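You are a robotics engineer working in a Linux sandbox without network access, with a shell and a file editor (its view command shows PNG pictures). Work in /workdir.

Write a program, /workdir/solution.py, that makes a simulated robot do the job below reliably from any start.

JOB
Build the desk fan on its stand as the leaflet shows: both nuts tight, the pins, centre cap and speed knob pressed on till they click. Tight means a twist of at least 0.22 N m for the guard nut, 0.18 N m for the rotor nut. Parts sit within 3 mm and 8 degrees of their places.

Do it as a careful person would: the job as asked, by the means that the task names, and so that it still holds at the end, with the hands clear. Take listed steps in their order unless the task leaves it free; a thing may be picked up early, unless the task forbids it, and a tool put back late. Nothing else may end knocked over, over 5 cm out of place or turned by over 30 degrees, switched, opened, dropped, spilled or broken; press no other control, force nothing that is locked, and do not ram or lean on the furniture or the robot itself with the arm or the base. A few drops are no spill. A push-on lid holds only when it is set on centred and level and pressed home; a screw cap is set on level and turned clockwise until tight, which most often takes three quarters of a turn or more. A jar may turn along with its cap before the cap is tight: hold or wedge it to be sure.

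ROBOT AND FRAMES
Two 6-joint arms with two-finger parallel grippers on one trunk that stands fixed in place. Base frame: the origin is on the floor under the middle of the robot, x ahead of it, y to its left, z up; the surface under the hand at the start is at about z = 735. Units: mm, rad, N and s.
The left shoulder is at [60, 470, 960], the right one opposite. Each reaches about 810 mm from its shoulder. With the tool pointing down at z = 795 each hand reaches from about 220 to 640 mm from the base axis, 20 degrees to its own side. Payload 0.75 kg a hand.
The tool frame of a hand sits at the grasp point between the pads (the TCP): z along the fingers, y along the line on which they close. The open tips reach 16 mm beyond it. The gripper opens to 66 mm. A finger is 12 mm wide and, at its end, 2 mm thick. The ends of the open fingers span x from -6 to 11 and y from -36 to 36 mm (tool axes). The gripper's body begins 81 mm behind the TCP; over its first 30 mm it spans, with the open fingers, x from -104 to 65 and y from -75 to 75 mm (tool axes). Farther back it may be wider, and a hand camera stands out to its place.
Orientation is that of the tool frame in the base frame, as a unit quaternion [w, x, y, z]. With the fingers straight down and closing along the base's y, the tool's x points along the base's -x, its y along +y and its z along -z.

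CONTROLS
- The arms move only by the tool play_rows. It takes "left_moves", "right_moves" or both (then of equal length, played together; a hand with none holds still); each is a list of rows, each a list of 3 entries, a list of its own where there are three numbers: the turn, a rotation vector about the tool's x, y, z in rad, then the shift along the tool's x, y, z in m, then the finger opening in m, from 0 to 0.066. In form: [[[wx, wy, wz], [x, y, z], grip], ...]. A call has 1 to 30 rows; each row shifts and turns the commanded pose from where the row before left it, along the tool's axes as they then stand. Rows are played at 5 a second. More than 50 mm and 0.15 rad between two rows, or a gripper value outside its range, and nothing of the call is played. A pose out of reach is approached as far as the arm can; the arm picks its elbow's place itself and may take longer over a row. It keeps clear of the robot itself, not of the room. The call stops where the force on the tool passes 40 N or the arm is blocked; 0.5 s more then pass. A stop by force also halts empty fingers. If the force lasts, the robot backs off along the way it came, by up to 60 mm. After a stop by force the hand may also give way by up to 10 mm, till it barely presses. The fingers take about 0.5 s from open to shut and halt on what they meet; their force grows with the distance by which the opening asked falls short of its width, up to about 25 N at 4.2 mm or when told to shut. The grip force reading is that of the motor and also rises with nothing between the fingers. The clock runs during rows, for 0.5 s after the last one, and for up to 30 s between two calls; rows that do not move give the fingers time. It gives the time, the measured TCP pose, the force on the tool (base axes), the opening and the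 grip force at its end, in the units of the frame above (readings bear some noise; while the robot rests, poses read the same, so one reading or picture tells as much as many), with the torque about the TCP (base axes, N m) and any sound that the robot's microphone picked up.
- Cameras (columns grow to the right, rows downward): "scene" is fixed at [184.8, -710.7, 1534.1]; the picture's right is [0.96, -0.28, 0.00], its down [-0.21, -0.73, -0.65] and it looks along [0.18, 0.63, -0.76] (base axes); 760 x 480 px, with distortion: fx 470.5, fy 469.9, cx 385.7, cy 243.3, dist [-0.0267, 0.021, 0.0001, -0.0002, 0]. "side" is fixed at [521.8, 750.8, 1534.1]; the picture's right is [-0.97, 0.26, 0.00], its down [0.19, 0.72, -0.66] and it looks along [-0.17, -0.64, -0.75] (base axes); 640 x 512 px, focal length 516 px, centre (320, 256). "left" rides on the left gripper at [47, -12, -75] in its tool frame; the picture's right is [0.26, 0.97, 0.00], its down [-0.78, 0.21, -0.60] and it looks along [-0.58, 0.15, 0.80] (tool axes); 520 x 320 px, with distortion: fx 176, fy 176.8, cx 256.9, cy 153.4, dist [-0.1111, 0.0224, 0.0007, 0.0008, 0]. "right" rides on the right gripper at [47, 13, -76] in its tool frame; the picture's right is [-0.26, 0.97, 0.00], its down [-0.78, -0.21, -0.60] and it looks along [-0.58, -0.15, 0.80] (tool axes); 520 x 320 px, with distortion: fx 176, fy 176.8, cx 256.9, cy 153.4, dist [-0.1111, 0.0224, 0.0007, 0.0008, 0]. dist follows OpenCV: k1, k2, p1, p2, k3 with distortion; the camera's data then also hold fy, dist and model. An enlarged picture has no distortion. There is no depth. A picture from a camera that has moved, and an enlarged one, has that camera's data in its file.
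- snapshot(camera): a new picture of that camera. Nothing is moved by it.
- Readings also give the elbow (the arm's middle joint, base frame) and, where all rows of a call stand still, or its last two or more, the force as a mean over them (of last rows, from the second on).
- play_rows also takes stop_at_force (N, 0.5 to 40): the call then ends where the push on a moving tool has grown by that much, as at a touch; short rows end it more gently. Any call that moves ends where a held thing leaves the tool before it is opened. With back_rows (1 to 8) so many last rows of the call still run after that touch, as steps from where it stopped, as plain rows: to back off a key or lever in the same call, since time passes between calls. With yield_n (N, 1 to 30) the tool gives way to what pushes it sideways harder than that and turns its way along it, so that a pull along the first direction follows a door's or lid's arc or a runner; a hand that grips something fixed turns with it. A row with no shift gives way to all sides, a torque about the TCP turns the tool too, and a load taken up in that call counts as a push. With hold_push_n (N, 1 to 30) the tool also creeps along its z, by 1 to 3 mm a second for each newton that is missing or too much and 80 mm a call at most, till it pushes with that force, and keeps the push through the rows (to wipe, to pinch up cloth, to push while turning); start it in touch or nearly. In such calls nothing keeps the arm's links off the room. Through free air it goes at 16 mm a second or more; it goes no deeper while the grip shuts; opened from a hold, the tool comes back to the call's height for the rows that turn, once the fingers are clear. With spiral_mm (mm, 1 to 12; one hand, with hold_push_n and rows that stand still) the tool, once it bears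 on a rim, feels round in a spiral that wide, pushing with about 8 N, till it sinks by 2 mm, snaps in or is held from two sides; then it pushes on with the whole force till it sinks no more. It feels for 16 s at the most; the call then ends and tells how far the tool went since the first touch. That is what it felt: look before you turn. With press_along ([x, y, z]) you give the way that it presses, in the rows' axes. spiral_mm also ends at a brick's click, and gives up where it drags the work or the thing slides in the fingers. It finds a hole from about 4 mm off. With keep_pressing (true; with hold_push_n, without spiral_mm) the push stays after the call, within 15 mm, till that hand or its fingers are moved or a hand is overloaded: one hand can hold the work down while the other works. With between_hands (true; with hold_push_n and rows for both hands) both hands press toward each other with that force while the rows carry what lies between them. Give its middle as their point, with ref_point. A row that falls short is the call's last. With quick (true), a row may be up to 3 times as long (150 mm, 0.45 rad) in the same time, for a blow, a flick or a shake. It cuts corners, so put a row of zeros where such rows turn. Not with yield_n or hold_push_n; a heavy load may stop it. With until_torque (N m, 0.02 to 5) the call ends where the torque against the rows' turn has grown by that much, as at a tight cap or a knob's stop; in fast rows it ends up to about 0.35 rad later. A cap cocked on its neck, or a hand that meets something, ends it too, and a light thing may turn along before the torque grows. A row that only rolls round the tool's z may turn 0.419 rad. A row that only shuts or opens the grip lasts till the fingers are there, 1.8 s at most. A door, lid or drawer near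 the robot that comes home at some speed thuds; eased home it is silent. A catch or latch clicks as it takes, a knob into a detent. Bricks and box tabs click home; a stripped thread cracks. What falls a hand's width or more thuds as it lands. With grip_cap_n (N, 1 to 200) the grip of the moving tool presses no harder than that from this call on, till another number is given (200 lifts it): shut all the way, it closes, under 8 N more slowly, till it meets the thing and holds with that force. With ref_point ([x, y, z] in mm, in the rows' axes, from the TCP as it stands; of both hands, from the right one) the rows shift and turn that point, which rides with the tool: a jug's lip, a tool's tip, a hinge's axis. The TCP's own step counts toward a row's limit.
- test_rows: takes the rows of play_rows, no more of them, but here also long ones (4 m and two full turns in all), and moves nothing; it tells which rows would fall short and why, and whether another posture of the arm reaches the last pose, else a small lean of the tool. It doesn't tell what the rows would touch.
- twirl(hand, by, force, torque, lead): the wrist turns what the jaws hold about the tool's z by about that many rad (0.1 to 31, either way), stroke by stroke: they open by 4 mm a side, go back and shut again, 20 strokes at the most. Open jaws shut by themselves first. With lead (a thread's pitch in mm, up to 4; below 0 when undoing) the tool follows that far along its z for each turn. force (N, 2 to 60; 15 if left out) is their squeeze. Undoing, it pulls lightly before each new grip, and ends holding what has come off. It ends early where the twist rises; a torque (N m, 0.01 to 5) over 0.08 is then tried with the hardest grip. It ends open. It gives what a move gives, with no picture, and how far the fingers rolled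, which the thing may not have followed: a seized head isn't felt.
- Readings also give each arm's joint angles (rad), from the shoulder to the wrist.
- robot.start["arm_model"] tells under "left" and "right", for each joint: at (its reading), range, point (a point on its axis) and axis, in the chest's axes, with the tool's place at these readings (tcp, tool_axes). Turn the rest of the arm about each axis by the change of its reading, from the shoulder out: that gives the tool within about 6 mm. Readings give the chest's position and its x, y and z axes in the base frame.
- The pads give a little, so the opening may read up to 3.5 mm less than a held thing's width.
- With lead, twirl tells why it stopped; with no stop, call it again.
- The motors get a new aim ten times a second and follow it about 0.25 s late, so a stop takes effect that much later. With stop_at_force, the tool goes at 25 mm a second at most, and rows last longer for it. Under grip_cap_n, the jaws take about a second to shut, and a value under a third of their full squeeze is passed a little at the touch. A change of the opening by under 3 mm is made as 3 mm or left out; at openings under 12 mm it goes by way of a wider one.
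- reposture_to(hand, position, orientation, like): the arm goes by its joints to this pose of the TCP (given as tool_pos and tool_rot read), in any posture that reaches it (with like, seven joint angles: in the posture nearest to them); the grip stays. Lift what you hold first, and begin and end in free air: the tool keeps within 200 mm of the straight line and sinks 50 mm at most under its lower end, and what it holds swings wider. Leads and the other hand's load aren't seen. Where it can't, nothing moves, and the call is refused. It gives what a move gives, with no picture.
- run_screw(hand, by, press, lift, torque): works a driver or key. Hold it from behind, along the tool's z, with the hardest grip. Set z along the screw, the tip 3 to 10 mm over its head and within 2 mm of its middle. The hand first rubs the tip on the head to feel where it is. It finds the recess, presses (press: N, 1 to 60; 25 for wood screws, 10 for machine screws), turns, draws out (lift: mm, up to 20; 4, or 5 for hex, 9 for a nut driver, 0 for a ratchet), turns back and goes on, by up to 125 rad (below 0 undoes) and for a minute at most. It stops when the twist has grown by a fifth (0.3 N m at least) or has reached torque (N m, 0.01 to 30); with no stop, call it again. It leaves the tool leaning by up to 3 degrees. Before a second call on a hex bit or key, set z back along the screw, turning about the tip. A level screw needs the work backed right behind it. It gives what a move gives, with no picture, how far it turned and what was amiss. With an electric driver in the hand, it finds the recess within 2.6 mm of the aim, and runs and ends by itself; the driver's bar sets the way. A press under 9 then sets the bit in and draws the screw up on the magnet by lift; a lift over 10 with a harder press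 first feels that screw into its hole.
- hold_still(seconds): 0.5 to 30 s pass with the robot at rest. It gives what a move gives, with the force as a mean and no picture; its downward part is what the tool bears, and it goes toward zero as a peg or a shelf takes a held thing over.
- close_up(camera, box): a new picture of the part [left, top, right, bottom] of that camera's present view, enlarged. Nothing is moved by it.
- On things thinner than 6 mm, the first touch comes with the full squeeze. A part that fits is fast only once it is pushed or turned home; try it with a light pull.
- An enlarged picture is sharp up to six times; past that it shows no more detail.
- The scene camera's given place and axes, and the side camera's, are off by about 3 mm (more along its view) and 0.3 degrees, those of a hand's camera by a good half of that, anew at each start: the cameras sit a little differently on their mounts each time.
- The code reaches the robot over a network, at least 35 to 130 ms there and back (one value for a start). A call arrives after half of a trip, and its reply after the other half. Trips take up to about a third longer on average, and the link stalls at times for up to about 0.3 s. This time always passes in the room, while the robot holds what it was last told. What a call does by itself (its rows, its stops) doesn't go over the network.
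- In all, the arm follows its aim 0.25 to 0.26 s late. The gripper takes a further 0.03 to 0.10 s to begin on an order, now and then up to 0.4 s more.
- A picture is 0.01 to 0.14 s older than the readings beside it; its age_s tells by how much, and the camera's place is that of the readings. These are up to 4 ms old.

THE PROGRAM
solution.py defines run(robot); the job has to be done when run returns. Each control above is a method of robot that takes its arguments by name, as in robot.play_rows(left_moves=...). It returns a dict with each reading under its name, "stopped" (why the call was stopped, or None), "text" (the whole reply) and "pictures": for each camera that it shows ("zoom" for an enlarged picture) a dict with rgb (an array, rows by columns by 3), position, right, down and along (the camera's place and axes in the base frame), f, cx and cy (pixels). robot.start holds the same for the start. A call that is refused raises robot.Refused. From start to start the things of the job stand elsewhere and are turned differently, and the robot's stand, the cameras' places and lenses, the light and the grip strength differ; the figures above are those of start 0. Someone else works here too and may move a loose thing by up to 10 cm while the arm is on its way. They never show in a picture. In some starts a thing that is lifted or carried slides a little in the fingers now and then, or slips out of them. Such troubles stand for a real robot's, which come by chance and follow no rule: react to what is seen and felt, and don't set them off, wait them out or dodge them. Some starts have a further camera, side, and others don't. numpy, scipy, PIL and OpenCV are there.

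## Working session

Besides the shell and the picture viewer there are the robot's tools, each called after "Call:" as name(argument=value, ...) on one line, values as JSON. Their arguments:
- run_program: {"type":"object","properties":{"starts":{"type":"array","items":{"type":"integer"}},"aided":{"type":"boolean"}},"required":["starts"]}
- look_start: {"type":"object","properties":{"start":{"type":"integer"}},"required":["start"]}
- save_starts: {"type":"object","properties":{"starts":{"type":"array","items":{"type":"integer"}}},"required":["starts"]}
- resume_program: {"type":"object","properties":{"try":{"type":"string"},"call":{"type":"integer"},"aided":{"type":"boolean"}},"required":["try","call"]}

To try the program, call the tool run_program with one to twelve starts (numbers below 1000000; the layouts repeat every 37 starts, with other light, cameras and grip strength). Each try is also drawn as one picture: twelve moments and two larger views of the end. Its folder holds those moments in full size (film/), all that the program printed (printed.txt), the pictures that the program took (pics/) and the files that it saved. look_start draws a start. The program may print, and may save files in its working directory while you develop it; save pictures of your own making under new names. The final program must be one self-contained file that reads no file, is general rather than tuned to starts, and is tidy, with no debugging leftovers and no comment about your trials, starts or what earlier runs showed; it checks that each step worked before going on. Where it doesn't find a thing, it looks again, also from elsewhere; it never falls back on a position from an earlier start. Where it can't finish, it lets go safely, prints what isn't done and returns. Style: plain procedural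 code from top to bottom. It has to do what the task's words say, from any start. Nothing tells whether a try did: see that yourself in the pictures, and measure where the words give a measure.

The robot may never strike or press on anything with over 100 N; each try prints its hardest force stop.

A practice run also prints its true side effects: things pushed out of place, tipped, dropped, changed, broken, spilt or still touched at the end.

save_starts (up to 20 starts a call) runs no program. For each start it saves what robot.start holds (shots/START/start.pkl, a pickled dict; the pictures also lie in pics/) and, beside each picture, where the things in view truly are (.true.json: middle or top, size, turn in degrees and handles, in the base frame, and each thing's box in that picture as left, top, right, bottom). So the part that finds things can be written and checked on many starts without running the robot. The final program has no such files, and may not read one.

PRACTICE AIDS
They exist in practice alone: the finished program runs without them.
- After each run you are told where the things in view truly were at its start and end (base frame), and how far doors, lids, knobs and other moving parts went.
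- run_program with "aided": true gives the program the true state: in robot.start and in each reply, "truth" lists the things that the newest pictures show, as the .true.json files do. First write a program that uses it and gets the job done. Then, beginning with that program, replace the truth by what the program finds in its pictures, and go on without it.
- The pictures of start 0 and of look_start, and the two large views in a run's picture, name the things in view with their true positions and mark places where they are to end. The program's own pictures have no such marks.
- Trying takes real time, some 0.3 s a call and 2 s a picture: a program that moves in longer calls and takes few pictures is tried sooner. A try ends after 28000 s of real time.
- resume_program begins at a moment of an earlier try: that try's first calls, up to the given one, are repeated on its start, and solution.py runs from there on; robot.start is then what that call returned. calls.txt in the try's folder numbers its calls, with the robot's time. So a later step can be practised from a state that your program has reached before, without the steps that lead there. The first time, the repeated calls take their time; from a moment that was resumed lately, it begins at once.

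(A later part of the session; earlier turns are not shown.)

```bash
cd /workdir && cp -r dev/src dev/src_057 && python dev/final.py && cp solution.py dev/solution_058.py && cat /tmp/b.py
```

```text
unused ['run']
2499 lines
import glob,re,numpy as np
rows=[]
for d in sorted(glob.glob('/workdir/runs/03[1-9]_*')+glob.glob('/workdir/runs/04[3-9]_*')+glob.glob('/workdir/runs/05[0-7]_*')):
    try: L=open(d+'/log.txt').read().split('\n')
    except: continue
    plan=None
    for k,l in enumerate(L):
        if 'PLAN front guard' in l: plan=l
        if ' grip front guard' in l:
            out=''
            for m in L[k+1:k+40]:
                if 'left the tool' in m: out='LEFT '+re.search(r'row \d+',m).group(0);break
                if 'lined up' in m or 'lowered' in m or 'TROUBLE' in m: break
            sees=[re.sub(r'.*?(m\d\S+).*?\[(.*?)\] \[(.*?)\]',r'\1 \2 / \3',m) for m in L[k+1:k+4] if 'see' in m and 'front guard' in m and ('left' in m or 'right' in m)][:2]
            t=re.search(r'tilt \[(.*?)\]',plan or '')
            w=float(l.split('front guard')[1].split()[0])
            rows.append((w,d.split('/')[-1].replace('_start','_'),t and t.group(1),l.split('front guard')[1],out,sees))
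print(len(rows))
for r in sorted(rows)[:22]: print(re.sub(' +',' ',' '.join(map(str,r[1:])))[:200])
print('...')
for r in sorted(rows)[22:]:
    if r[4]: print(re.sub(' +',' ',' '.join(map(str,r[1:])))[:200])
print(np.percentile([r[0] for r in rows],[5,25,50,75,95]))
import collections
c=collections.defaultdict(lambda:[0,0])
for r in rows:
    k=r[2] and round(float(r[2].split()[0])/5)*5;c[k][0]+=1;c[k][1]+=bool(r[4])
print(dict(c))
```

```bash
cd /workdir && cat dev/src/70_handling.py
```

```text
# ---------------------------------------------------------------- taking parts and putting them down

def look_closely(hand, name):
    """Looks at a part that is to be taken. One that fits badly where it should rest may lean on something."""
    found = look(hand, name, on_top(6, 20), least=0.58)
    if not found or found["match"] < 0.68:
        return look(hand, name, spread(6, (5, 5, 20)), least=0.75) or found
    return found


def look_at_load(hand, name):
    """Looks how the part sits in the fingers now. One that is held far from its middle tips more easily."""
    arm = NODES[name]["pose"][:3, 3] - TIP
    slips = [carried(spread((mm, 0.1, mm), (deg / (2 if norm(arm) > 70 else 4), deg, deg / 4)), arm)
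             for mm, deg in ((0.6, 1), (2.5, 5), (5, 14))]
    loosen(name, slips[0])
    return look(hand, name, *slips[1:], least=0.55)


def check_load(hand, name):
    if ARMS[hand]["width"] < 1 or not (look_at_load(hand, name) or NODES[name].get("hidden")):
        raise Trouble(f"the {name} is not in the hand as it should be")


def is_on_table(name):
    return NODES[name]["parent"] is None and corners_of(name)[:, 2].min() < JOB.table + 10


def grasp(name, way):
    hand, grip = way["hand"], way["grip"]
    park(other_hand(hand))
    hover = max(35, corners_of(name)[:, 2].max() - apply(where(name) @ grip, TIP)[2] + 12)
    travel(hand, raised(where(name) @ grip, hover), way["opening"])
    loosen(name, on_top(1.5, 5 * (NODES[name]["kind"] in ("pin", "blade", "hub"))))
    found = look_closely(hand, name)
    doubtful = not found or NODES[name]["kind"] == "pin" and found["match"] < 0.88
    shifted = doubtful and is_on_table(name) and search_near(hand, name, 8, 0.72)
    if shifted or not found:
        if not shifted and name != "stand":
            del NODES[name]
        raise Trouble(f"the {name} is not where it was")
    slide_to(hand, raised(where(name) @ grip, hover - 22), 8, rest=1)
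    if not look(hand, name, on_top(6, 20), least=0.55):
        raise Trouble(f"the {name} is no longer where it was")
    slide_to(hand, where(name) @ grip, 5)
    settle(hand, where(name) @ grip, (1.2, 1.2, 1.5), TIP)
    if set_fingers(hand, 0, 4)["stopped"]:
        set_fingers(hand, 0, 4)
    say("grip", name, ARMS[hand]["width"], gap(where(hand), where(name) @ grip)[:3])  # dev
    if not -7 < ARMS[hand]["width"] - way["width"] < 2 or ARMS[hand]["width"] < 1:
        raise Trouble(f"the fingers did not close on the {name}")
    hang(name, hand)
    askew = abs(wrap(np.arcsin(np.clip(grip[2, 1], -1, 1)), PI / 2)) / DEG  # the fingers may turn it square by so much
    loosen(name, spread((0.7 + askew / 8, 2, 0.4), (2 + askew / 2, 1, 3 + askew)))


def take(name, way):
    grasp(name, way)
    slide_to(way["hand"], raised(where(way["hand"]), 28), 7, rest=1)
    check_load(way["hand"], name)


def draw_up(hand, rise):
    """Raises the hand. An arm that is still pressing down needs more than one go, unless it holds something."""
    top = where(hand)[2, 3] + rise
    for _ in range(1 if held_by(hand) else 3):
        path = column(hand, where(hand), top - where(hand)[2, 3])[1:] or [ARMS[hand]["q"]]
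        follow(hand, path, rest=1)
        if where(hand)[2, 3] > true_tool(hand, path[-1])[2, 3] - 8:
            break
        say("LOW", where(hand)[2, 3] - top)  # dev


def let_go(hand, name, parent, by=10):
    """Opens the fingers by so much and draws the hand up from the part, which stays with parent."""
    set_fingers(hand, min(ARMS[hand]["width"] + by, 66), 3)
    hang(name, parent)
    loosen(name, spread(1.2, 2))
    rebase(hand)
    draw_up(hand, max(corners_of(name)[:, 2].max() - apply(where(hand), TIP)[2], 0) + 22)


def lower(hand, name, X):
    travel(hand, raised(X @ inv(NODES[name]["pose"]), 18))
    look_at_load(hand, name)
    slide_to(hand, raised(X @ inv(NODES[name]["pose"]), 5), 4, rest=1)
    push_to(hand, raised(X @ inv(NODES[name]["pose"]), -1.5))
    say("lowered", where(name)[:3, 3] - X[:3, 3])  # dev
    press(hand, NODES[name]["pose"][:3, 3], (2, 4), where(name)[2, 3] - X[2, 3] - 0.7)
    bear(hand, 0)


def put_down(hand, name, X):
    lower(hand, name, X)
    let_go(hand, name, None)
    rest_on_table(name)
    look(hand, name, on_top(6, 20))


def spot_for(hand, name, X):
    """The nearest free spot where the hand can leave its part the way it rests at X, or just over such a spot if the
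    fingers stand out; None if there is none."""
    spots, detour = free_spots(name, X)
    grip, things = inv(NODES[name]["pose"]), obstacles(hand, standing(name) + JOB.planned)
    upright_grip = reach_costs(spots[:, :3, 3], (0,))[HANDS.index(hand)]
    cost = arm_cost(hand, spots @ grip, 35) + np.minimum(upright_grip, 3) + detour
    for lift, k in itertools.product((0, 3, 6, 10, 16), np.argsort(cost)[:min(200, np.isfinite(cost).sum())]):
        T = raised(spots[k], lift) @ grip
        if arm_cost(hand, T, 35) < np.inf and crowding(hand, T, min(ARMS[hand]["width"] + 12, 66), things, 35) < 6:
            return raised(spots[k], lift)
    return None


def inspect(name):
    """Looks from close by how the part rests. If it is not to be seen there, the next search leaves that place out."""
    X = frame(corners_of(name).mean(0))
    try:
        hand, pose = easiest_approach(name, X, (-25, 0, 65), 66)
        park(other_hand(hand))
        travel(hand, X @ pose, 66)
        if not (search_near(hand, name, 12, 0.68) or look_closely(hand, name)):
            raise Trouble(f"the {name} is not where it seemed to be")
    except Trouble:
        JOB.mirages.append(X[:3, 3])
        del NODES[name]
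        raise
    NODES[name]["unsure"] = False


def swings(X, T, beyond):
    """For each tool pose on the fallen part at X, the turn about the fingers' line that sets the part upright, as far
    as the hand then leans by no more than beyond."""
    line, along = T[..., :3, 1], T[..., :3, 2]
    axis = line * np.sign(np.cross(line, X[:3, 2] - 0.2 * along)[..., 2:] + 1e-9)
    return axis * np.clip(beyond - np.arcsin(np.cross(axis, along)[..., 2:]), 0, lean_of(X))


def turn_over(name, beyond):
    """Takes a fallen part with the hand leaning one way, and puts it down with the hand leaning the other way."""
    X = where(name)
    way = easiest_grip(name, lambda grips: 4 * (abs(grips[:, 2, 1]) - norm(swings(X, X @ grips, beyond), axis=1)))
    hand, swing = way["hand"], swings(X, X @ way["grip"], beyond)
    say("TURN", name, hand, X[2, :3], norm(swing) / DEG)  # dev
    grasp(name, way)
    draw_up(hand, 30)
    for share in (1, 0.8, 0.6):
        spot = spot_for(hand, name, lowered(NODES[name]["kind"], nudged(where(name), np.r_[0, 0, 0, share * swing])))
        if spot is not None:
            put_down(hand, name, spot)
            NODES[name]["unsure"] = True
            return
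    raise Trouble(f"no room to turn the {name} over")


def set_upright(name):
    """If the part may have fallen over, sees to it that it rests in its usual way."""
    for beyond in (30, 38, 38, 45, 45):
        if NODES[name].get("unsure"):
            inspect(name)
        if not has_fallen(NODES[name]["kind"], where(name)):
            return
        turn_over(name, beyond * DEG)
    raise Trouble(f"the {name} does not come upright")


def fetch(name, goals, rise, straight=False):
    """Gets the part into a hand that can take it to one of the goals, by way of the table if need be."""
    set_upright(name)
    for k in range(4):
        way = plan(name, goals, rise, straight, relay=RELAY * (1 + k))
        say("PLAN", name, way["hand"], "cost %.2f" % way["cost"], way["final"], way["goal"][:3, 3].round(), "tilt", (np.arccos(-0.999999 * np.array([(where(name) @ way["grip"])[2, 2], (way["goal"] @ way["grip"])[2, 2]])) / DEG).round())  # dev
        if way["cost"] == np.inf:
            break
        take(name, way)
        if way["final"]:
            return way
        put_down(way["hand"], name, way["goal"])
    raise Trouble(f"no way to bring the {name} to its place")
```

```bash
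cd /workdir && cat dev/src/80_mounting.py dev/src/90_job.py
```

```text
# ---------------------------------------------------------------- mounting a part

# kind: the part that takes it, and its heights on the stand where it meets something narrow
FITS = {"knob": ("stand", 28.2), "rear guard": ("stand", 97.7), "guard nut": ("stand", 109.5),
        "spacer": ("stand", 167, 136.4), "hub": ("stand", 167, 136.4), "blade": ("hub", 138.9),
        "cover": ("stand", 167, 155), "rotor nut": ("stand", 167), "front guard": ("rear guard", 139),
        "pin": ("front guard", 158.8), "cap": ("front guard", 201.3)}
HOVER = {"rear guard": 85, "guard nut": 50}  # how high they come in, so as to be over the shaft
FIRMLY = (7, 11, 15, 19, 23, 27, 30, 33)  # N
IN_THE_GRIP = {"knob": FIRMLY[:5], "cap": FIRMLY[:5], "pin": FIRMLY[:1]}  # what they bear without slipping
NO_FEELING = ("rear guard", "guard nut")  # feeling round would tip the loose guard or jolt it off its square
WITH_THE_TIPS = {"knob": FIRMLY, "cap": FIRMLY, "pin": FIRMLY, "blade": FIRMLY[:2]}


def fan_for(kind):
    """The stand's frame as the part that takes this kind shows it."""
    base = FITS[kind][0]
    return where(base) @ upright(z=-SEATS.get(base, 0))


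def height_of(name):
    return (inv(fan_for(NODES[name]["kind"])) @ where(name))[2, 3]


def open_seats(name):
    kind = NODES[name]["kind"]
    seats = seats_for(kind)
    for other in mounted():
        if other != name and NODES[other]["kind"] == kind:
            seats = seats[norm((fan_for(kind) @ seats - where(other))[:, :3, 3], axis=1) > 12]
    return seats


def tool_for(name, seat, height):
    """The tool's pose that holds the part over its seat, at this height on the stand."""
    return fan_for(NODES[name]["kind"]) @ raised(seat, height - seat[2, 3]) @ inv(NODES[name]["pose"])


def look_at_fan(cameras, *names):
    """Looks how the stand has shifted, and at its outer guard and these parts. Gives those that it saw."""
    loosen("stand", on_top(1, 0.5))
    guard = [name for name in mounted() if name in GUARDS][-1:]
    for last in (False, True):
        found = [look(camera, "stand", on_top(4, 4), on_top(10, 15), least=0.66) for camera in cameras]
        if any(found) or last or not any(search_near(c, "stand", 45, 0.68) for c in cameras if c not in HANDS):
            break
    return [name for camera, name in itertools.product(cameras, dict.fromkeys(guard + list(names)))
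            if name != "stand" and look(camera, name, *[] if any(found) else [on_top(2, 1.5)])]


def nearest_seat(name):
    seats = open_seats(name)
    misses = fan_for(NODES[name]["kind"]) @ seats - where(name)
    return seats[norm(misses[:, :3] * [30, 30, 30, 1], axis=(1, 2)).argmin()]


def off_seat(name):
    """How far the part is from the nearest seat: mm sideways, mm too high, and degrees."""
    miss = inv(fan_for(NODES[name]["kind"]) @ nearest_seat(name)) @ where(name)
    angle = lean_of(miss) if NODES[name]["kind"] in ROUND else norm(rotvec(miss))
    return norm(miss[:2, 3]), miss[2, 3], angle / DEG


def suppose_in_place(name, parent):
    """For a part that has left the fingers at its place: it most likely stands in there."""
    kind = NODES[name]["kind"]
    base = FITS[kind][0]
    put_node(name, base, inv(where(base)) @ fan_for(kind) @ raised(nearest_seat(name), 3), spread((1, 1, 3), 3))
    hang(name, parent)


def bring(name):
    """Fetches the part and holds it over its place. Gives the hand and the seat."""
    kind = NODES[name]["kind"]
    (base, gate, *_), seats = FITS[kind], open_seats(name)
    proud = 4 * (kind == "pin")  # the fingers leave a pin before it is pressed home
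    way = fetch(name, raised(fan_for(kind) @ seats, proud), gate - SEATS[kind] - proud + 22, kind in TIGHT)
    hand, seat = way["hand"], seats[way["index"]]
    JOB.brought = dict(NODES[name], parent=base, pose=inv(where(base)) @ fan_for(kind) @ seat)
    for rise in (HOVER.get(kind, 25), 0):
        above = column(hand, tool_for(name, seat, gate + 18), rise)
        if not above:
            raise Trouble(f"out of the {hand} arm's reach")
        travel(hand, true_tool(hand, above[-1]))
        check_load(hand, name)
        look_at_fan([*fixed_cameras(), hand], base, name)
    return hand, seat


def line_up(hand, name, seat, gate):
    """Holds the part just over its way in."""
    if height_of(name) < gate + 3:
        slide_to(hand, raised(where(hand), gate + 9 - height_of(name)), 4)
    slide_to(hand, tool_for(name, seat, gate + 6), 5, rest=1)
    check_load(hand, name)
    look_at_fan([hand], FITS[NODES[name]["kind"]][0])
    settle(hand, tool_for(name, seat, gate + 2.5), (0.6, 1.2, 0.8), NODES[name]["pose"][:3, 3])
    say("lined up", off_seat(name)[0] < 0.7, rel(name))  # dev


def press_down(hand, name, forces, height):
    press(hand, NODES[name]["pose"][:3, 3], forces, height_of(name) - height)


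def feel_round(hand):
    """Feels in a spiral for the way in."""
    arm, down = ARMS[hand], (-where(hand)[2, :3]).tolist()
    if not send(hand, [arm["aim"]] * 5, hold_push_n=8, spiral_mm=3, press_along=down)["stopped"]:
        send(hand, [arm["aim"]] * 8, hold_push_n=1, press_along=down)
        arm["aim"] = arm["q"] + SAG


def enter(hand, name, seat, gate):
    """Gets the part past a narrow place."""
    inside = max(gate - 2.5, seat[2, 3] + 1.5)
    for _ in range(4):
        line_up(hand, name, seat, gate)
        push_to(hand, tool_for(name, seat, max(gate - 5.5, seat[2, 3] - 2)), 2)
        say("pushed", rel(name))  # dev
        press_down(hand, name, (4,), inside)
        if height_of(name) > inside and not JOB.clicks and name not in NO_FEELING:
            feel_round(hand)
            say("spiral", rel(name))  # dev
            press_down(hand, name, (4,), inside)
        if JOB.clicks:
            return
        check_load(hand, name)
        look_at_fan([hand], FITS[NODES[name]["kind"]][0])
        aside, _, angle = off_seat(name)
        say("load", rel(name), np.array(off_seat(name)))  # dev
        if height_of(name) < inside + 0.5 and aside < 3 + max(inside - height_of(name), 0) / 4 and angle < 9:
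            return
    raise Trouble(f"the {name} does not go in")


def release(hand, name):
    bear(hand, 0)
    let_go(hand, name, FITS[NODES[name]["kind"]][0])
    if off_seat(name)[1] < -2:
        suppose_in_place(name, NODES[name]["parent"])


def is_home(name):
    kind = NODES[name]["kind"]
    return JOB.clicks > 0 if kind in CLICKING else kind in TIGHT or (np.abs(off_seat(name)) < (2.4, 1.8, 6.5)).all()


def check_seat(hand, name):
    """Looks whether the part sits as it should, unless a click or its twist has shown that. One that can be pressed
    home afterwards only has to stand in its place."""
    kind = NODES[name]["kind"]
    base = FITS[kind][0]
    loosen(name, spread((0.5, 0.5, 2), 1))
    look_at_fan([*fixed_cameras(), hand], base)
    found = [look(camera, name, spread(3, 6)) for camera in (hand, *fixed_cameras())]
    say("DONE", rel(name), np.array(off_seat(name)), [bool(f) for f in found])  # dev
    in_place = is_home(name) or kind in WITH_THE_TIPS and (np.abs(off_seat(name)) < (3, 9, 12)).all()
    if not (JOB.clicks or kind in TIGHT or any(found) and in_place):
        hang(name, None)
        raise Trouble(f"the {name} does not sit right")
    if is_home(name):
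        seat = inv(where(base)) @ fan_for(kind) @ nearest_seat(name)
        pin_down(name, base, seat, spread((0.4, 0.4, 1), (0.7, 0.7, 1e3 if kind in ROUND else 1.5)))


def top_of(name):
    return frame(apply(where(name), (0, 0, shape_of(name)["edges"][:, 2].max())))


def press_home(name):
    """Presses on the middle of the part with the shut fingertips."""
    hand, touch = easiest_approach(name, top_of(name), NAIL, 0)
    park(other_hand(hand))
    travel(hand, raised(top_of(name) @ touch, 20), 0)
    look_at_fan([hand], name)
    slide_to(hand, raised(top_of(name) @ touch, 3.5), 5)
    settle(hand, raised(top_of(name) @ touch, 3.5), (0.9, 1.5, 3), NAIL)
    push_to(hand, raised(top_of(name) @ touch, -2))
    say("down", apply(where(hand), NAIL) - top_of(name)[:3, 3])  # dev
    JOB.tried.append((hand, where(hand)))
    press(hand, NAIL, WITH_THE_TIPS[NODES[name]["kind"]], off_seat(name)[1] + 6, top_of(name)[:3, 3])
    bear(hand, 0)
    draw_up(hand, 30)
    loosen(name, spread((0, 0, 4), 2))
    return hand


def push_down(hand, name, seat):
    """Pushes the part to its seat. Where it binds, the hand eases off and centres it anew."""
    kind = NODES[name]["kind"]
    for _ in range(3):
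        push_to(hand, tool_for(name, seat, SEATS[kind] - 1))
        say("down", rel(name))  # dev
        if kind in CLICKING or height_of(name) < SEATS[kind] + 6:
            break
        push_to(hand, tool_for(name, seat, height_of(name) + 1))
        say("eased", rel(name))  # dev
    press_down(hand, name, IN_THE_GRIP.get(kind, (3, 7)), SEATS[kind] + (-2.5 if kind in CLICKING else 0.7))


def put_on(name):
    kind = NODES[name]["kind"]
    hand, seat = bring(name)
    for gate in FITS[kind][1:]:
        if gate == FITS[kind][1] or height_of(name) > gate - 2.5:
            enter(hand, name, seat, gate)
    if not JOB.clicks and (kind in CLICKING or height_of(name) > SEATS[kind] + 1.2):
        push_down(hand, name, seat)
    if kind == "front guard":  # its lugs have to lie right over those of the rear guard
        settle(hand, tool_for(name, seat, SEATS[kind] + 1), (0.6, 1, 0.4), NODES[name]["pose"][:3, 3])
    if kind == "pin" and not JOB.clicks and height_of(name) > SEATS[kind] + 5.5:  # it may stand on the lower lug
        feel_round(hand)
        say("spiral", rel(name))  # dev
    release(hand, name)
    check_seat(hand, name)


def fit_on(name):
    clicking = NODES[name]["kind"] in CLICKING
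    if not (clicking and name in mounted()):
        put_on(name)
    for _ in range(2):
        if not is_home(name):
            check_seat(press_home(name), name)
    if not is_home(name):
        if not clicking or off_seat(name)[1] > 4.5:  # it has not caught yet, so it can be taken off again
            hang(name, None)
        raise Trouble(f"the {name} does not go home")


# ---------------------------------------------------------------- when a step fails

def is_fast(name):
    """Whether the part cannot be lifted off where it is."""
    if name in TIGHT:
        aside, high, _ = off_seat(name)
        return aside < 6 and -6 < high < 7.5
    return name == "stand" or name == "rear guard" and "guard nut" in mounted() or JOB.clicks > 0


def is_at_its_place(name):
    return FITS[NODES[name]["kind"]][0] in ["stand", *mounted()] and off_seat(name)[0] < 15


def set_down(hand, name):
    """Puts what the hand holds on the table, the way it rested before; failing that, lowers it there as it is. If
    there is no free spot, it goes back to where it was."""
    rest, as_held = NODES[name]["rest"], lowered(NODES[name]["kind"], where(name))
    for X, leave in ((rest, put_down), (as_held, lower)):
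        spot = spot_for(hand, name, X)
        if spot is not None:
            return leave(hand, name, spot)
    if arm_cost(hand, rest @ inv(NODES[name]["pose"]), 18) < np.inf:
        return put_down(hand, name, rest)
    return lower(hand, name, moved(as_held, (rest - as_held)[:3, 3] * (1, 1, 0)))


def free_hands():
    """Sets down what the hands still hold and draws them back."""
    for hand in HANDS:
        name = held_by(hand)
        bear(hand, 0)
        if name and not is_fast(name) and ARMS[hand]["width"] > 1:
            draw_up(hand, 40)
            if ARMS[hand]["width"] > 1:
                set_down(hand, name)
        name = held_by(hand)
        set_fingers(hand, min(ARMS[hand]["width"] + 12, 66), 3)
        if name and is_fast(name):
            hang(name, None if name == "stand" else FITS[NODES[name]["kind"]][0])
        elif name and is_at_its_place(name):
            suppose_in_place(name, None)
        elif name:
            del NODES[name]
        if not is_parked(hand):
            draw_up(hand, 60)
    for hand in HANDS:
        park(hand)


def take_stock():
    """Looks whether the stand and the parts on the table are where they were, and searches for those that are not."""
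    look_at_fan(fixed_cameras())
    gone = [name for name in loose_parts() if (is_on_table(name) or name in GUARDS)
            and not any(look(camera, name, least=0.65) for camera in fixed_cameras())]
    gone += [name for name in STEPS if name not in NODES]
    say("GONE", gone)  # dev
    if gone:
        find(gone)


def attempt(step, name):
    """Does the step; after any trouble it clears the hands, looks around and begins the step anew."""
    last, JOB.clicks, JOB.mirages, JOB.brought = None, 0, [], None
    for _ in range(8):
        try:
            if last:
                free_hands()
            if last and JOB.ground is not None:
                take_stock()
            return step(name)
        except Exception as trouble:
            say("TROUBLE", trouble if isinstance(trouble, Trouble) else traceback.format_exc())  # dev
            last = trouble
            JOB.tried += [(hand, where(hand)) for hand in HANDS]
    raise Trouble(last)


# ---------------------------------------------------------------- the job

STEPS = [name for kind in ("stand", *SEATS) for name in names_of(kind)]  # the leaflet's order


def carry_out(name):
    if JOB.ground is None:
        survey()
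        checkpoint("survey")  # dev
    if name == "stand" or name in STEPS[:3] and norm(gap(where("stand"), JOB.planned[0][1]) * NEAR) > 35:
        place_stand()
    if name == "stand":
        return
    if JOB.brought and (JOB.mirages or name not in NODES):  # it is not on the table, so it may be on the fan after all
        NODES[name], JOB.brought = JOB.brought, None
        suppose_in_place(name, NODES[name]["parent"])
        say("RECALL", rel(name))  # dev
    if name not in NODES and find([name]):
        raise Trouble(f"could not find the {name}")
    if JOB.clicks:
        return suppose_in_place(name, FITS[NODES[name]["kind"]][0])
    if name == "rear guard":
        plan_fan(where("stand"))
        make_room([other for other in loose_parts() if other != name], JOB.planned, 25)
    if name == "guard nut":
        check_rear_guard()
    (screw_on if name in TIGHT else fit_on)(name)


def run(robot):
    begin(robot)
    for done, name in enumerate(STEPS):
        try:
            say("=====", name)  # dev
            attempt(carry_out, name)
            checkpoint(name)  # dev
        except Trouble as trouble:
            print(f"Stopped because {trouble}. Not done: {', '.join(STEPS[done:])}.")
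            break
    else:
        print("The fan is built.")
    try:
        free_hands()
    except Exception as trouble:
        print(f"The hands could not be drawn back: {trouble}.")
```

```bash
cd /workdir && sed -i 's/sorted(rows)/sorted(rows,key=lambda r:r[0])/g' /tmp/b.py && python /tmp/b.py; RUN=057 dev/S 48 "===== knob" 70 | cut -c1-220
```

```text
120
045_91 47. 47. 41.7 [-0.39 -1.24 1.15] ['m0.78 0.6 0.4 -0. / -0.4 -0. -0.1', 'm0.80 -0. 0. -0.1 / -0.1 0.1 -0. ']
033_7 0. 0. 41.8 [ 0.27 -0.39 -0.12] ['m0.80 0.5 0.3 -0.2 / -0. -0. -0.4', 'm0.74 -0. -0. -0. / -0. 0. 0.']
043_165 28. 28. 41.8 [0.51 0.88 1.14] ['m0.81 -0.6 0. -0.3 / 0.1 0. 0.1', 'm0.78 -0. 0. -0. / 0.1 -0. -0. ']
043_202 28. 28. 41.8 [-1.2 0.22 -0. ] ['m0.86 1.2 -0.1 0.1 / -0.1 0. -0.1', 'm0.86 0.1 -0.1 -0. / 0.1 -0.1 -0. ']
047_74 0. 0. 41.8 [ 0.69 -0.36 0.22] ['m0.84 -0.1 0.6 -0.2 / -0. -0.1 0. ', 'm0.80 0. 0. 0. / 0. 0.1 0. ']
047_93 38. 38. 41.8 [ 0.71 -0.05 0.58] ['m0.86 -0.4 0.5 -0. / 0.3 -0.1 -0. ', 'm0.81 -0.1 -0. -0. / -0.1 0.1 0. ']
049_200 15. 15. 41.8 [-0.92 -0.95 -0.98] ['m0.84 0.1 0.1 -0.2 / 0.1 -0. 0.1', 'm0.81 0. 0.1 -0.1 / 0. 0. 0.']
049_200 47. 47. 41.8 [-1.16 0.41 -1.92] ['m0.78 0.5 0.1 -0.1 / -0.3 -0.4 -0.1', 'm0.75 0.1 0. -0.1 / -0.2 -0.1 0. ']
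050_25 38. 38. 41.8 [-1.3 0.33 -0.75] ['m0.78 1.6 -0.5 -0.3 / 0.5 -0.3 -0.3', 'm0.78 0. -0. 0.1 / 0.1 -0.2 -0. ']
053_4321 15. 15. 41.8 [ 0.73 0.07 -0.42] ['m0.74 0.1 0.4 -0.8 / 0. 0. 0.1', 'm0.74 0.1 0. -0.3 / -0. 0.1 0. ']
031_15 15. 15. 41.9 [ 0.27 0.43 -0.54] ['m0.82 -0.2 -0.5 -0.3 / 0. -0.2 -0.3', 'm0.81 0. 0. -0. / -0. 0. 0.']
031_15 47. 47. 41.9 [-0.19 0.48 0.04] ['m0.80 0.1 0.1 -0.4 / -0.2 -0.6 -0.1', 'm0.81 -0.2 0.2 0.1 / -0.1 0.2 -0. ']
031_16 0. 0. 41.9 [ 0.44 -0.57 0.11] ['m0.82 -0.3 0.7 -0.2 / 0. -0. 0.', 'm0.77 0. -0. -0. / 0. 0. 0.']
031_79 15. 15. 41.9 [ 0.26 -0.62 1.16] ['m0.84 0.3 1. -0.4 / 0.5 -0.7 0.2', 'm0.81 0.1 0. -0.1 / 0. 0. 0.']
031_8 38. 38. 41.9 [ 1.51 -0.67 1.13] ['m0.78 -0. 0.3 0.2 / -0.1 -0.5 0. ', 'm0.82 0.5 0.2 -0.3 / 0.1 -0.5 -2.5']
033_0 0. 0. 41.9 [-0.99 0.49 -0.78] ['m0.81 0.4 -1.2 -0.2 / -0.1 -0. 0.2', 'm0.76 0.1 0. -0.1 / 0. -0. 0.']
033_18 38. 38. 41.9 [0.01 1.43 0.89] ['m0.83 0.3 -0.4 0. / 0.3 -0.1 -0.1', 'm0.83 0. -0.1 0.1 / 0.1 -0.1 0. ']
033_2 47. 47. 41.9 [-1.41 0.5 -0.21] ['m0.82 1.1 -0.7 0.2 / 0.3 -0.2 -0. ', 'm0.83 -0.1 -0.1 0.1 / 0.1 -0. 0. ']
043_154 28. 28. 41.9 [0.26 0.3 0.43] ['m0.81 -0. 0.9 0.1 / 0.3 0.1 0.3', 'm0.80 0.1 0. -0. / -0. 0. 0.']
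043_18 38. 38. 41.9 [-0.14 -0.12 0.1 ] ['m0.84 0.1 0.2 -0. / 0.3 -0.2 0.3', 'm0.82 0.1 0. 0.1 / 0.1 -0.1 -0.1']
043_5 15. 15. 41.9 [-0.93 -0.47 -0.14] ['m0.85 1.2 0.4 -0. / 0. -0.3 0. ', 'm0.80 0. -0. -0.1 / 0. 0.1 0. ']
045_8 38. 38. 41.9 [ 0.13 -0.31 1.38] LEFT row 5 []
...
045_8 38. 38. 41.9 [0.37 0.04 1.04] LEFT row 5 []
049_199 0. 0. 41.9 [ 0.3 -0.31 0.12] LEFT row 8 ['m0.82 0.1 0.5 -0.6 / 0.1 -0.1 0.1']
033_7 0. 0. 42.0 [ 0.11 -0.55 -0.43] LEFT row 12 ['m0.83 0.2 0.8 -0.1 / -0. -0. -0.3']
050_26 38. 38. 42.0 [-0.43 -1. 0.4 ] LEFT row 5 []
050_26 38. 38. 42.0 [-0.07 -0.25 -0.38] LEFT row 5 ['m0.81 0.1 0.3 0.2 / -0.2 -0.5 0.1']
054_109 28. 28. 42.0 [ 0. -1.18 0.66] LEFT row 18 ['m0.86 0.5 0.6 -0. / -0.2 -0. 0. ']
054_35 28. 28. 42.1 [ 0.34 -0.06 1.41] LEFT row 5 []
057_48 0. 0. 42.1 [-0.09 0.31 0.15] LEFT row 5 []
[41.8 41.9 42.  42.1 42.2]
{15: [22, 0], 30: [21, 2], 45: [7, 0], 0: [42, 3], 40: [25, 4], None: [3, 0]}
===== knob
PLAN knob left cost 2.46 True [330. -99. 755.] tilt [15. 15.]
grip knob 24.8 [-0.04  0.12  0.89]
lined up False knob rel [  -0.09 -110.53   31.62] [   0.2   -0.  -119.9]
pushed knob rel [   0.11 -115.38   29.55] [  -0.6   -0.9 -119.8]
bear 4 [  5.  -11.2   7. ] [ 0.06  0.21 -0.  ]
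  < play_rows stopped in row 5 (left hand): it sank and
bears again, or is held from two sides; the commanded pose is now the measured one ['the left tool wen
spiral knob rel [   3.08 -113.73   22.72] [  -0.9   -1.4 -119. ]
load knob rel [   5.36 -119.16   16.03] [ -14.7   27.1 -119.1] [ 8.87 -3.67 25.42]
lined up True knob rel [  -0.39 -112.12   31.69] [   0.1    0.9 -120.3]
pushed knob rel [   1.02 -116.15   33.99] [   0.9   -1.2 -121.2]
bear 4 [-3.5 -5.  14.9] [-0.36  0.1  -0.1 ]
  < play_rows None ['the left tool went since the first touch: [8.9, 5.5, -0.5]']
spiral knob rel [   8.63 -113.8    33.66] [   0.3   -1.  -124.8]
bear 4 [ 0.5 -2.6 17.5] [-1.8   0.99 -1.94]
load knob rel [   2.56 -107.25   34.  ] [   1.8    5.2 -125.8] [ 5.49 14.3   4.46]
lined up False knob rel [  -6.52 -116.39   40.37] [   1.    -0.1 -121.2]
  < play_rows stopped in row 8 (left hand): the force on the tool passed its limit at 40 N (the readings are from after the stop); the commanded pose is now t
pushed knob rel [  -6.73 -118.78   41.92] [   1.    -0.9 -121.8]
bear 4 [ 1.1 -5.2  7.1] [-3.27  1.56 -3.3 ]
  < play_rows None ['the left tool went since the first touch: [-2.9, -1.7, -0.3]']
spiral knob rel [ -14.98 -117.82   38.26] [   2.1    0.3 -126.2]
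bear 4 [-0.7 -5.4 18.3] [-1.58  0.42 -1.74]
load knob rel [ -18.54 -105.65   36.29] [   3.     1.6 -125.6] [19.63 16.59  2.74]
lined up False knob rel [  -4.9 -116.6   41.3] [   0.2   -1.  -121.5]
  < play_rows stopped in row 7 (left hand): the force on the tool passed its limit at 40 N (the readings are from after the stop); the commanded pose is now t
pushed knob rel [  -2.27 -118.3    41.84] [   0.3   -1.4 -121.1]
bear 4 [ 2.9 -7.2  6.8] [-1.96  0.77 -1.78]
  < play_rows stopped in row 5 (left hand): it sank and
bears again, or is held from two sides; the commanded pose is now the measured one ['the left tool wen
spiral knob rel [ -29.88 -124.94   29.44] [  -1.3   -6.6 -125.9]
bear 4 [ 1.6 -4.3  6.3] [-2.31  2.05 -3.66]
load knob rel [ -48.74 -104.6    25.92] [   0.5   -5.8 -130.6] [49.31  6.22  4.6 ]
TROUBLE the knob does not go in lowered [-0.52 -0.8  -1.6 ]
GONE [] SITE [343.2  -10.28] 17 -> [343.2  -10.28] 17 cost [15.02 15.02 15.02] [0.09]
PLAN knob left cost 6.49 False [550. -14. 735.] tilt [38. 38.]
grip knob 24.8 [-0.22  0.82 -0.58] lowered [ 0.29 -1.2  -0.61]
PLAN knob right cost 1.19 True [ 375. -118.  755.] tilt [28. 28.]
  < play_rows stopped in row 12 (right hand): the force on the tool passed its limit at 40 N (the readings are from after the stop); the commanded pose is now
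TROUBLE the right arm was stopped: stopped in row 12 (right hand): the force on the tool passed its limit at 40 N (the readings are from after the stop); the 
GONE []
PLAN knob right cost 1.20 True [ 376. -116.  755.] tilt [28. 28.] SEARCH knob right old m0.07 n65 best m0.40 n20 [ 56.09 -26.9   14.83] lean 89
TROUBLE the knob is not where it was
GONE ['knob']
PLAN approach right cost 1.21 27.999999999999993 SEARCH knob right old m1.00 n50 best m1.00 n50 [-0.07  0.56 -0.36] lean 0
PLAN knob right cost 4.12 True [ 376. -116.  755.] tilt [38. 38.]
grip knob 24.5 [-0.89  0.04 -0.7 ]
lined up True knob rel [   0.05 -112.52   30.19] [ 0.6 -0.1 74.8]
pushed knob rel [   0.82 -112.32   23.05] [-0.2 -0.2 75. ]
load knob rel [   0.83 -113.09   23.2 ] [-0.1 -0.3 75.3] [1.29 3.5  0.25]
down knob rel [   2.06 -112.57   20.93] [-0.3 -0.3 75. ]
bear 7 [-0.2  0.6 13.7] [ 0.14 -0.19 -0.38]
bear 11 [ 0.5  0.7 16.9] [-0.15 -0.64 -0.36]
  < play_rows None ['heard: snap']
bear 15 [ 2.1  2.9 20.3] [ 0.06 -1.   -1.51]
DONE knob rel [   0.16 -113.02   19.77] [-0.8  0.6 77.2] [0.93 0.07 0.93] [True, False, False]
===== rear guard
ASIDE blade 2 right cost 2.03 [ 377. -203.  735.]
grip blade 2 10.2 [-0.02 -0.3   0.13] lowered [-0.04  0.24 -0.21]
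ASIDE front guard left cost inf [346.  -7. 870.]
PLAN rear guard left cost 0.05 True [346.  -7. 830.] tilt [0. 0.]
grip rear guard 3.5 [-0.58 -0.04 -0.75] FORCED DROP 0.69 rear guard rel [122.66  75.07 141.37] [  0.7   0.6 -66.5]
  < play_rows None ['heard: thud']
TROUBLE forced drop
GONE ['blade 3', 'rear guard']
ASIDE front guard left cost inf [346.  -7. 870.]
PLAN approach left cost 0.70 0.0 SEARCH blade 3 left old m0.95 n173 best m0.95 n170 [ 0.01 -0.33 -0.93] lean 0
PLAN rear guard left cost 0.21 True [346.  -7. 830.] tilt [8. 0.]
grip rear guard 3.0 [-0.8  -0.46  2.11]
```

```bash
cd /workdir && ls runs/057_start48 | head -20; grep -n "force" runs/057_start48/printed.txt | head -5; sed -n '/===== knob/,/===== rear guard/p' runs/057_start48/log.txt | cut -c1-260 | head -70
```

```text
calls.txt
ck_guard_nut.pkl.gz
ck_knob.pkl.gz
ck_rear_guard.pkl.gz
ck_stand.pkl.gz
ck_survey.pkl.gz
film
film.png
log.txt
pics
printed.txt
solution.py
state.pkl
v001.jpg
v002.jpg
v003.jpg
v004.jpg
v005.jpg
v006.jpg
v007.jpg
 178.2 c143 ===== knob
 178.2 c143 PLAN knob left cost 2.46 True [330. -99. 755.] tilt [15. 15.]
 184.7 c145   see 045 left knob m0.90 n70 s1  [ 0.2  0.1 -1.1] [-0.1 -0.2  1.5]
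 186.3 c147   see 046 left knob m0.90 n71 s1  [-0.2  0.2 -1.1] [-0.  -0.  -1.3]
 190.9 c151 grip knob 24.8 [-0.04  0.12  0.89]
 192.6 c153   see 047 left knob m0.94 n70 s1  [-0.4 -0.  -0.9] [0.3 0.6 0.8]
 197.7 c155   see 048 left knob m0.95 n74 s1  [ 0.3 -0.1 -0.8] [-0.  -0.7 -0.4]
 197.7 c156   see 049 scene stand m0.86 n733 s2  [ 0.1 -0.6 -0.4] [-0.2 -0.1 -0. ]
 197.7 c157   see 050 side stand m0.77 n331 s1  [ 0.5  1.3 -1.8] [0. 0. 0.]
 197.7 c158   see 051 left stand m0.88 n252 s5  [-1.1 -0.3  2. ] [-0.1 -0.1 -0.3]
 197.7 c159   see 052 scene knob m1.00 n10 s0 BAD [-0.   0.4 -0.1] [-0.3 -0.2  0.5]
 197.7 c160   see 053 side knob m0.00 n0 s0 BAD [0. 0. 0.] [0. 0. 0.]
 197.7 c161   see 054 left knob m0.99 n103 s0  [ 0.2 -0.1 -0.2] [-0.2 -0.3 -2.1]
 201.1 c163   see 055 left knob m0.97 n74 s0  [ 0.2 -0.1 -0.3] [-0.1 -0.2 -0.1]
 201.1 c164   see 056 scene stand m0.87 n735 s1  [-0.2  0.4  0.4] [-0.2 -0.1 -0. ]
 201.1 c165   see 057 side stand m0.76 n323 s1  [ 0.5  1.1 -1.6] [0.  0.  0.1]
 201.1 c166   see 058 left stand m0.83 n186 s3  [-0.7  0.1  0.3] [-0.1 -0.1  0.4]
 201.1 c167   see 059 scene knob m0.59 n6 s0 BAD [-0.   0.2  0.1] [-0.1 -0.1 -0. ]
 201.1 c168   see 060 side knob m0.00 n0 s0 BAD [0. 0. 0.] [0. 0. 0.]
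 201.1 c169   see 061 left knob m1.00 n103 s0  [ 0.  -0.  -0.1] [-0.2 -0.1 -0.2]
 204.9 c171   see 062 left knob m0.99 n80 s0  [ 0.1 -0.  -0.1] [-0.2 -0.4 -1.9]
 204.9 c172   see 063 left stand m0.97 n135 s1  [-0.2 -0.3  0.7] [ 0.1 -0.  -0.1]
 210.3 c178 lined up False knob rel [  -0.09 -110.53   31.62] [   0.2   -0.  -119.9]
 212.1 c179 pushed knob rel [   0.11 -115.38   29.55] [  -0.6   -0.9 -119.8]
 213.3 c180 bear 4 [  5.  -11.2   7. ] [ 0.06  0.21 -0.  ]
 226.9 c181   < play_rows stopped in row 5 (left hand): it sank and bears again, or is held from two sides; the commanded pose is now the measured one ['the left tool went since the first touch: [2.3, 2.5, -6.9]']
 226.9 c181 spiral knob rel [   3.08 -113.73   22.72] [  -0.9   -1.4 -119. ]
 226.9 c182   see 064 left knob m0.63 n71 s7  [ 2.1 -2.1 -6.2] [ 7.7 25.  -6.8]
 226.9 c183   see 065 left stand m0.82 n93 s5  [-1.7  2.5  0.3] [0.  0.  0.1]
 226.9 c183 load knob rel [   5.36 -119.16   16.03] [ -14.7   27.1 -119.1] [ 8.87 -3.67 25.42]
 234.8 c186   see 066 left knob m0.72 n78 s5  [-6.1  2.7  2.8] [ 3.7  3.8 -1.5]
 234.8 c187   see 067 left stand m0.84 n173 s4  [-1.4  0.1  1.7] [-0.1 -0.2 -0.1]
 240.4 c193 lined up True knob rel [  -0.39 -112.12   31.69] [   0.1    0.9 -120.3]
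 242.2 c194 pushed knob rel [   1.02 -116.15   33.99] [   0.9   -1.2 -121.2]
 243.2 c195 bear 4 [-3.5 -5.  14.9] [-0.36  0.1  -0.1 ]
 259.9 c196   < play_rows None ['the left tool went since the first touch: [8.9, 5.5, -0.5]']
 262.1 c197 spiral knob rel [   8.63 -113.8    33.66] [   0.3   -1.  -124.8]
 263.7 c198 bear 4 [ 0.5 -2.6 17.5] [-1.8   0.99 -1.94]
 263.7 c199   see 068 left knob m0.96 n82 s6  [-6.2  3.7  2.4] [ 3.1  3.  -1.9]
 263.7 c200   see 069 left stand m0.61 n100 s18 BAD [19.5  2.1  0.8] [-0.  -0.5 -0.6]
 263.7 c200 load knob rel [   2.56 -107.25   34.  ] [   1.8    5.2 -125.8] [ 5.49 14.3   4.46]
 266.6 c202   see 070 left knob m0.95 n79 s0  [-0.6  0.2  0.2] [ 0.2  0.1 -0.4]
 266.6 c203   see 071 left stand m0.83 n124 s18  [20.3  2.6  1. ] [-0.1 -0.4 -1.6]
 268.9 c205 lined up False knob rel [  -6.52 -116.39   40.37] [   1.    -0.1 -121.2]
 270.9 c206   < play_rows stopped in row 8 (left hand): the force on the tool passed its limit at 40 N (the readings are from after the stop); the commanded pose is now the measured one []
 270.9 c206 pushed knob rel [  -6.73 -118.78   41.92] [   1.    -0.9 -121.8]
 272.3 c207 bear 4 [ 1.1 -5.2  7.1] [-3.27  1.56 -3.3 ]
 289.5 c208   < play_rows None ['the left tool went since the first touch: [-2.9, -1.7, -0.3]']
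 291.8 c209 spiral knob rel [ -14.98 -117.82   38.26] [   2.1    0.3 -126.2]
 293.4 c210 bear 4 [-0.7 -5.4 18.3] [-1.58  0.42 -1.74]
 293.4 c211   see 072 left knob m0.83 n78 s0  [-0.2  0.1  0.1] [0. 0. 0.]
 293.4 c212   see 073 left stand m0.79 n112 s9  [  8.5 -10.1   0.2] [-0.  -0.4 -1.8]
 293.4 c212 load knob rel [ -18.54 -105.65   36.29] [   3.     1.6 -125.6] [19.63 16.59  2.74]
 296.0 c214   see 074 left knob m0.95 n79 s0  [-0.4  0.1  0.1] [ 0.3  0.1 -0.6]
 296.0 c215   see 075 left stand m0.84 n115 s2  [ 3.9 -4.2 -0.1] [-0.1 -0.1  1.5]
 298.1 c217 lined up False knob rel [  -4.9 -116.6   41.3] [   0.2   -1.  -121.5]
 300.0 c218   < play_rows stopped in row 7 (left hand): the force on the tool passed its limit at 40 N (the readings are from after the stop); the commanded pose is now the measured one []
 300.0 c218 pushed knob rel [  -2.27 -118.3    41.84] [   0.3   -1.4 -121.1]
 301.6 c219 bear 4 [ 2.9 -7.2  6.8] [-1.96  0.77 -1.78]
 319.3 c220   < play_rows stopped in row 5 (left hand): it sank and bears again, or is held from two sides; the commanded pose is now the measured one ['the left tool went since the first touch: [-23.1, -12.3, -11.6]']
 319.3 c220 spiral knob rel [ -29.88 -124.94   29.44] [  -1.3   -6.6 -125.9]
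 320.9 c221 bear 4 [ 1.6 -4.3  6.3] [-2.31  2.05 -3.66]
 320.9 c222   see 076 left knob m0.97 n78 s0  [ 0.4 -0.1 -0.1] [-0.1 -0.6 -2.2]
 320.9 c223   see 077 left stand m0.84 n180 s9  [ 16.2 -11.8   0.3] [ 0.3 -0.7  2.7]
 320.9 c223 load knob rel [ -48.74 -104.6    25.92] [   0.5   -5.8 -130.6] [49.31  6.22  4.6 ]
 320.9 c223 TROUBLE the knob does not go in
 332.4 c227   see 078 left knob m0.97 n79 s0  [-0.   0.1 -0. ] [0.2 0.1 1.5]
 335.8 c229 lowered [-0.52 -0.8  -1.6 ]
 339.6 c233   see 079 left knob m0.96 n71 s1  [-0.  -0.1 -1.1] [-0.1  0.2 -0.3]
 348.9 c239   see 080 scene stand m0.89 n740 s6  [ 3.4  1.5 -0.2] [-0.1 -0.1 -1.4]
```

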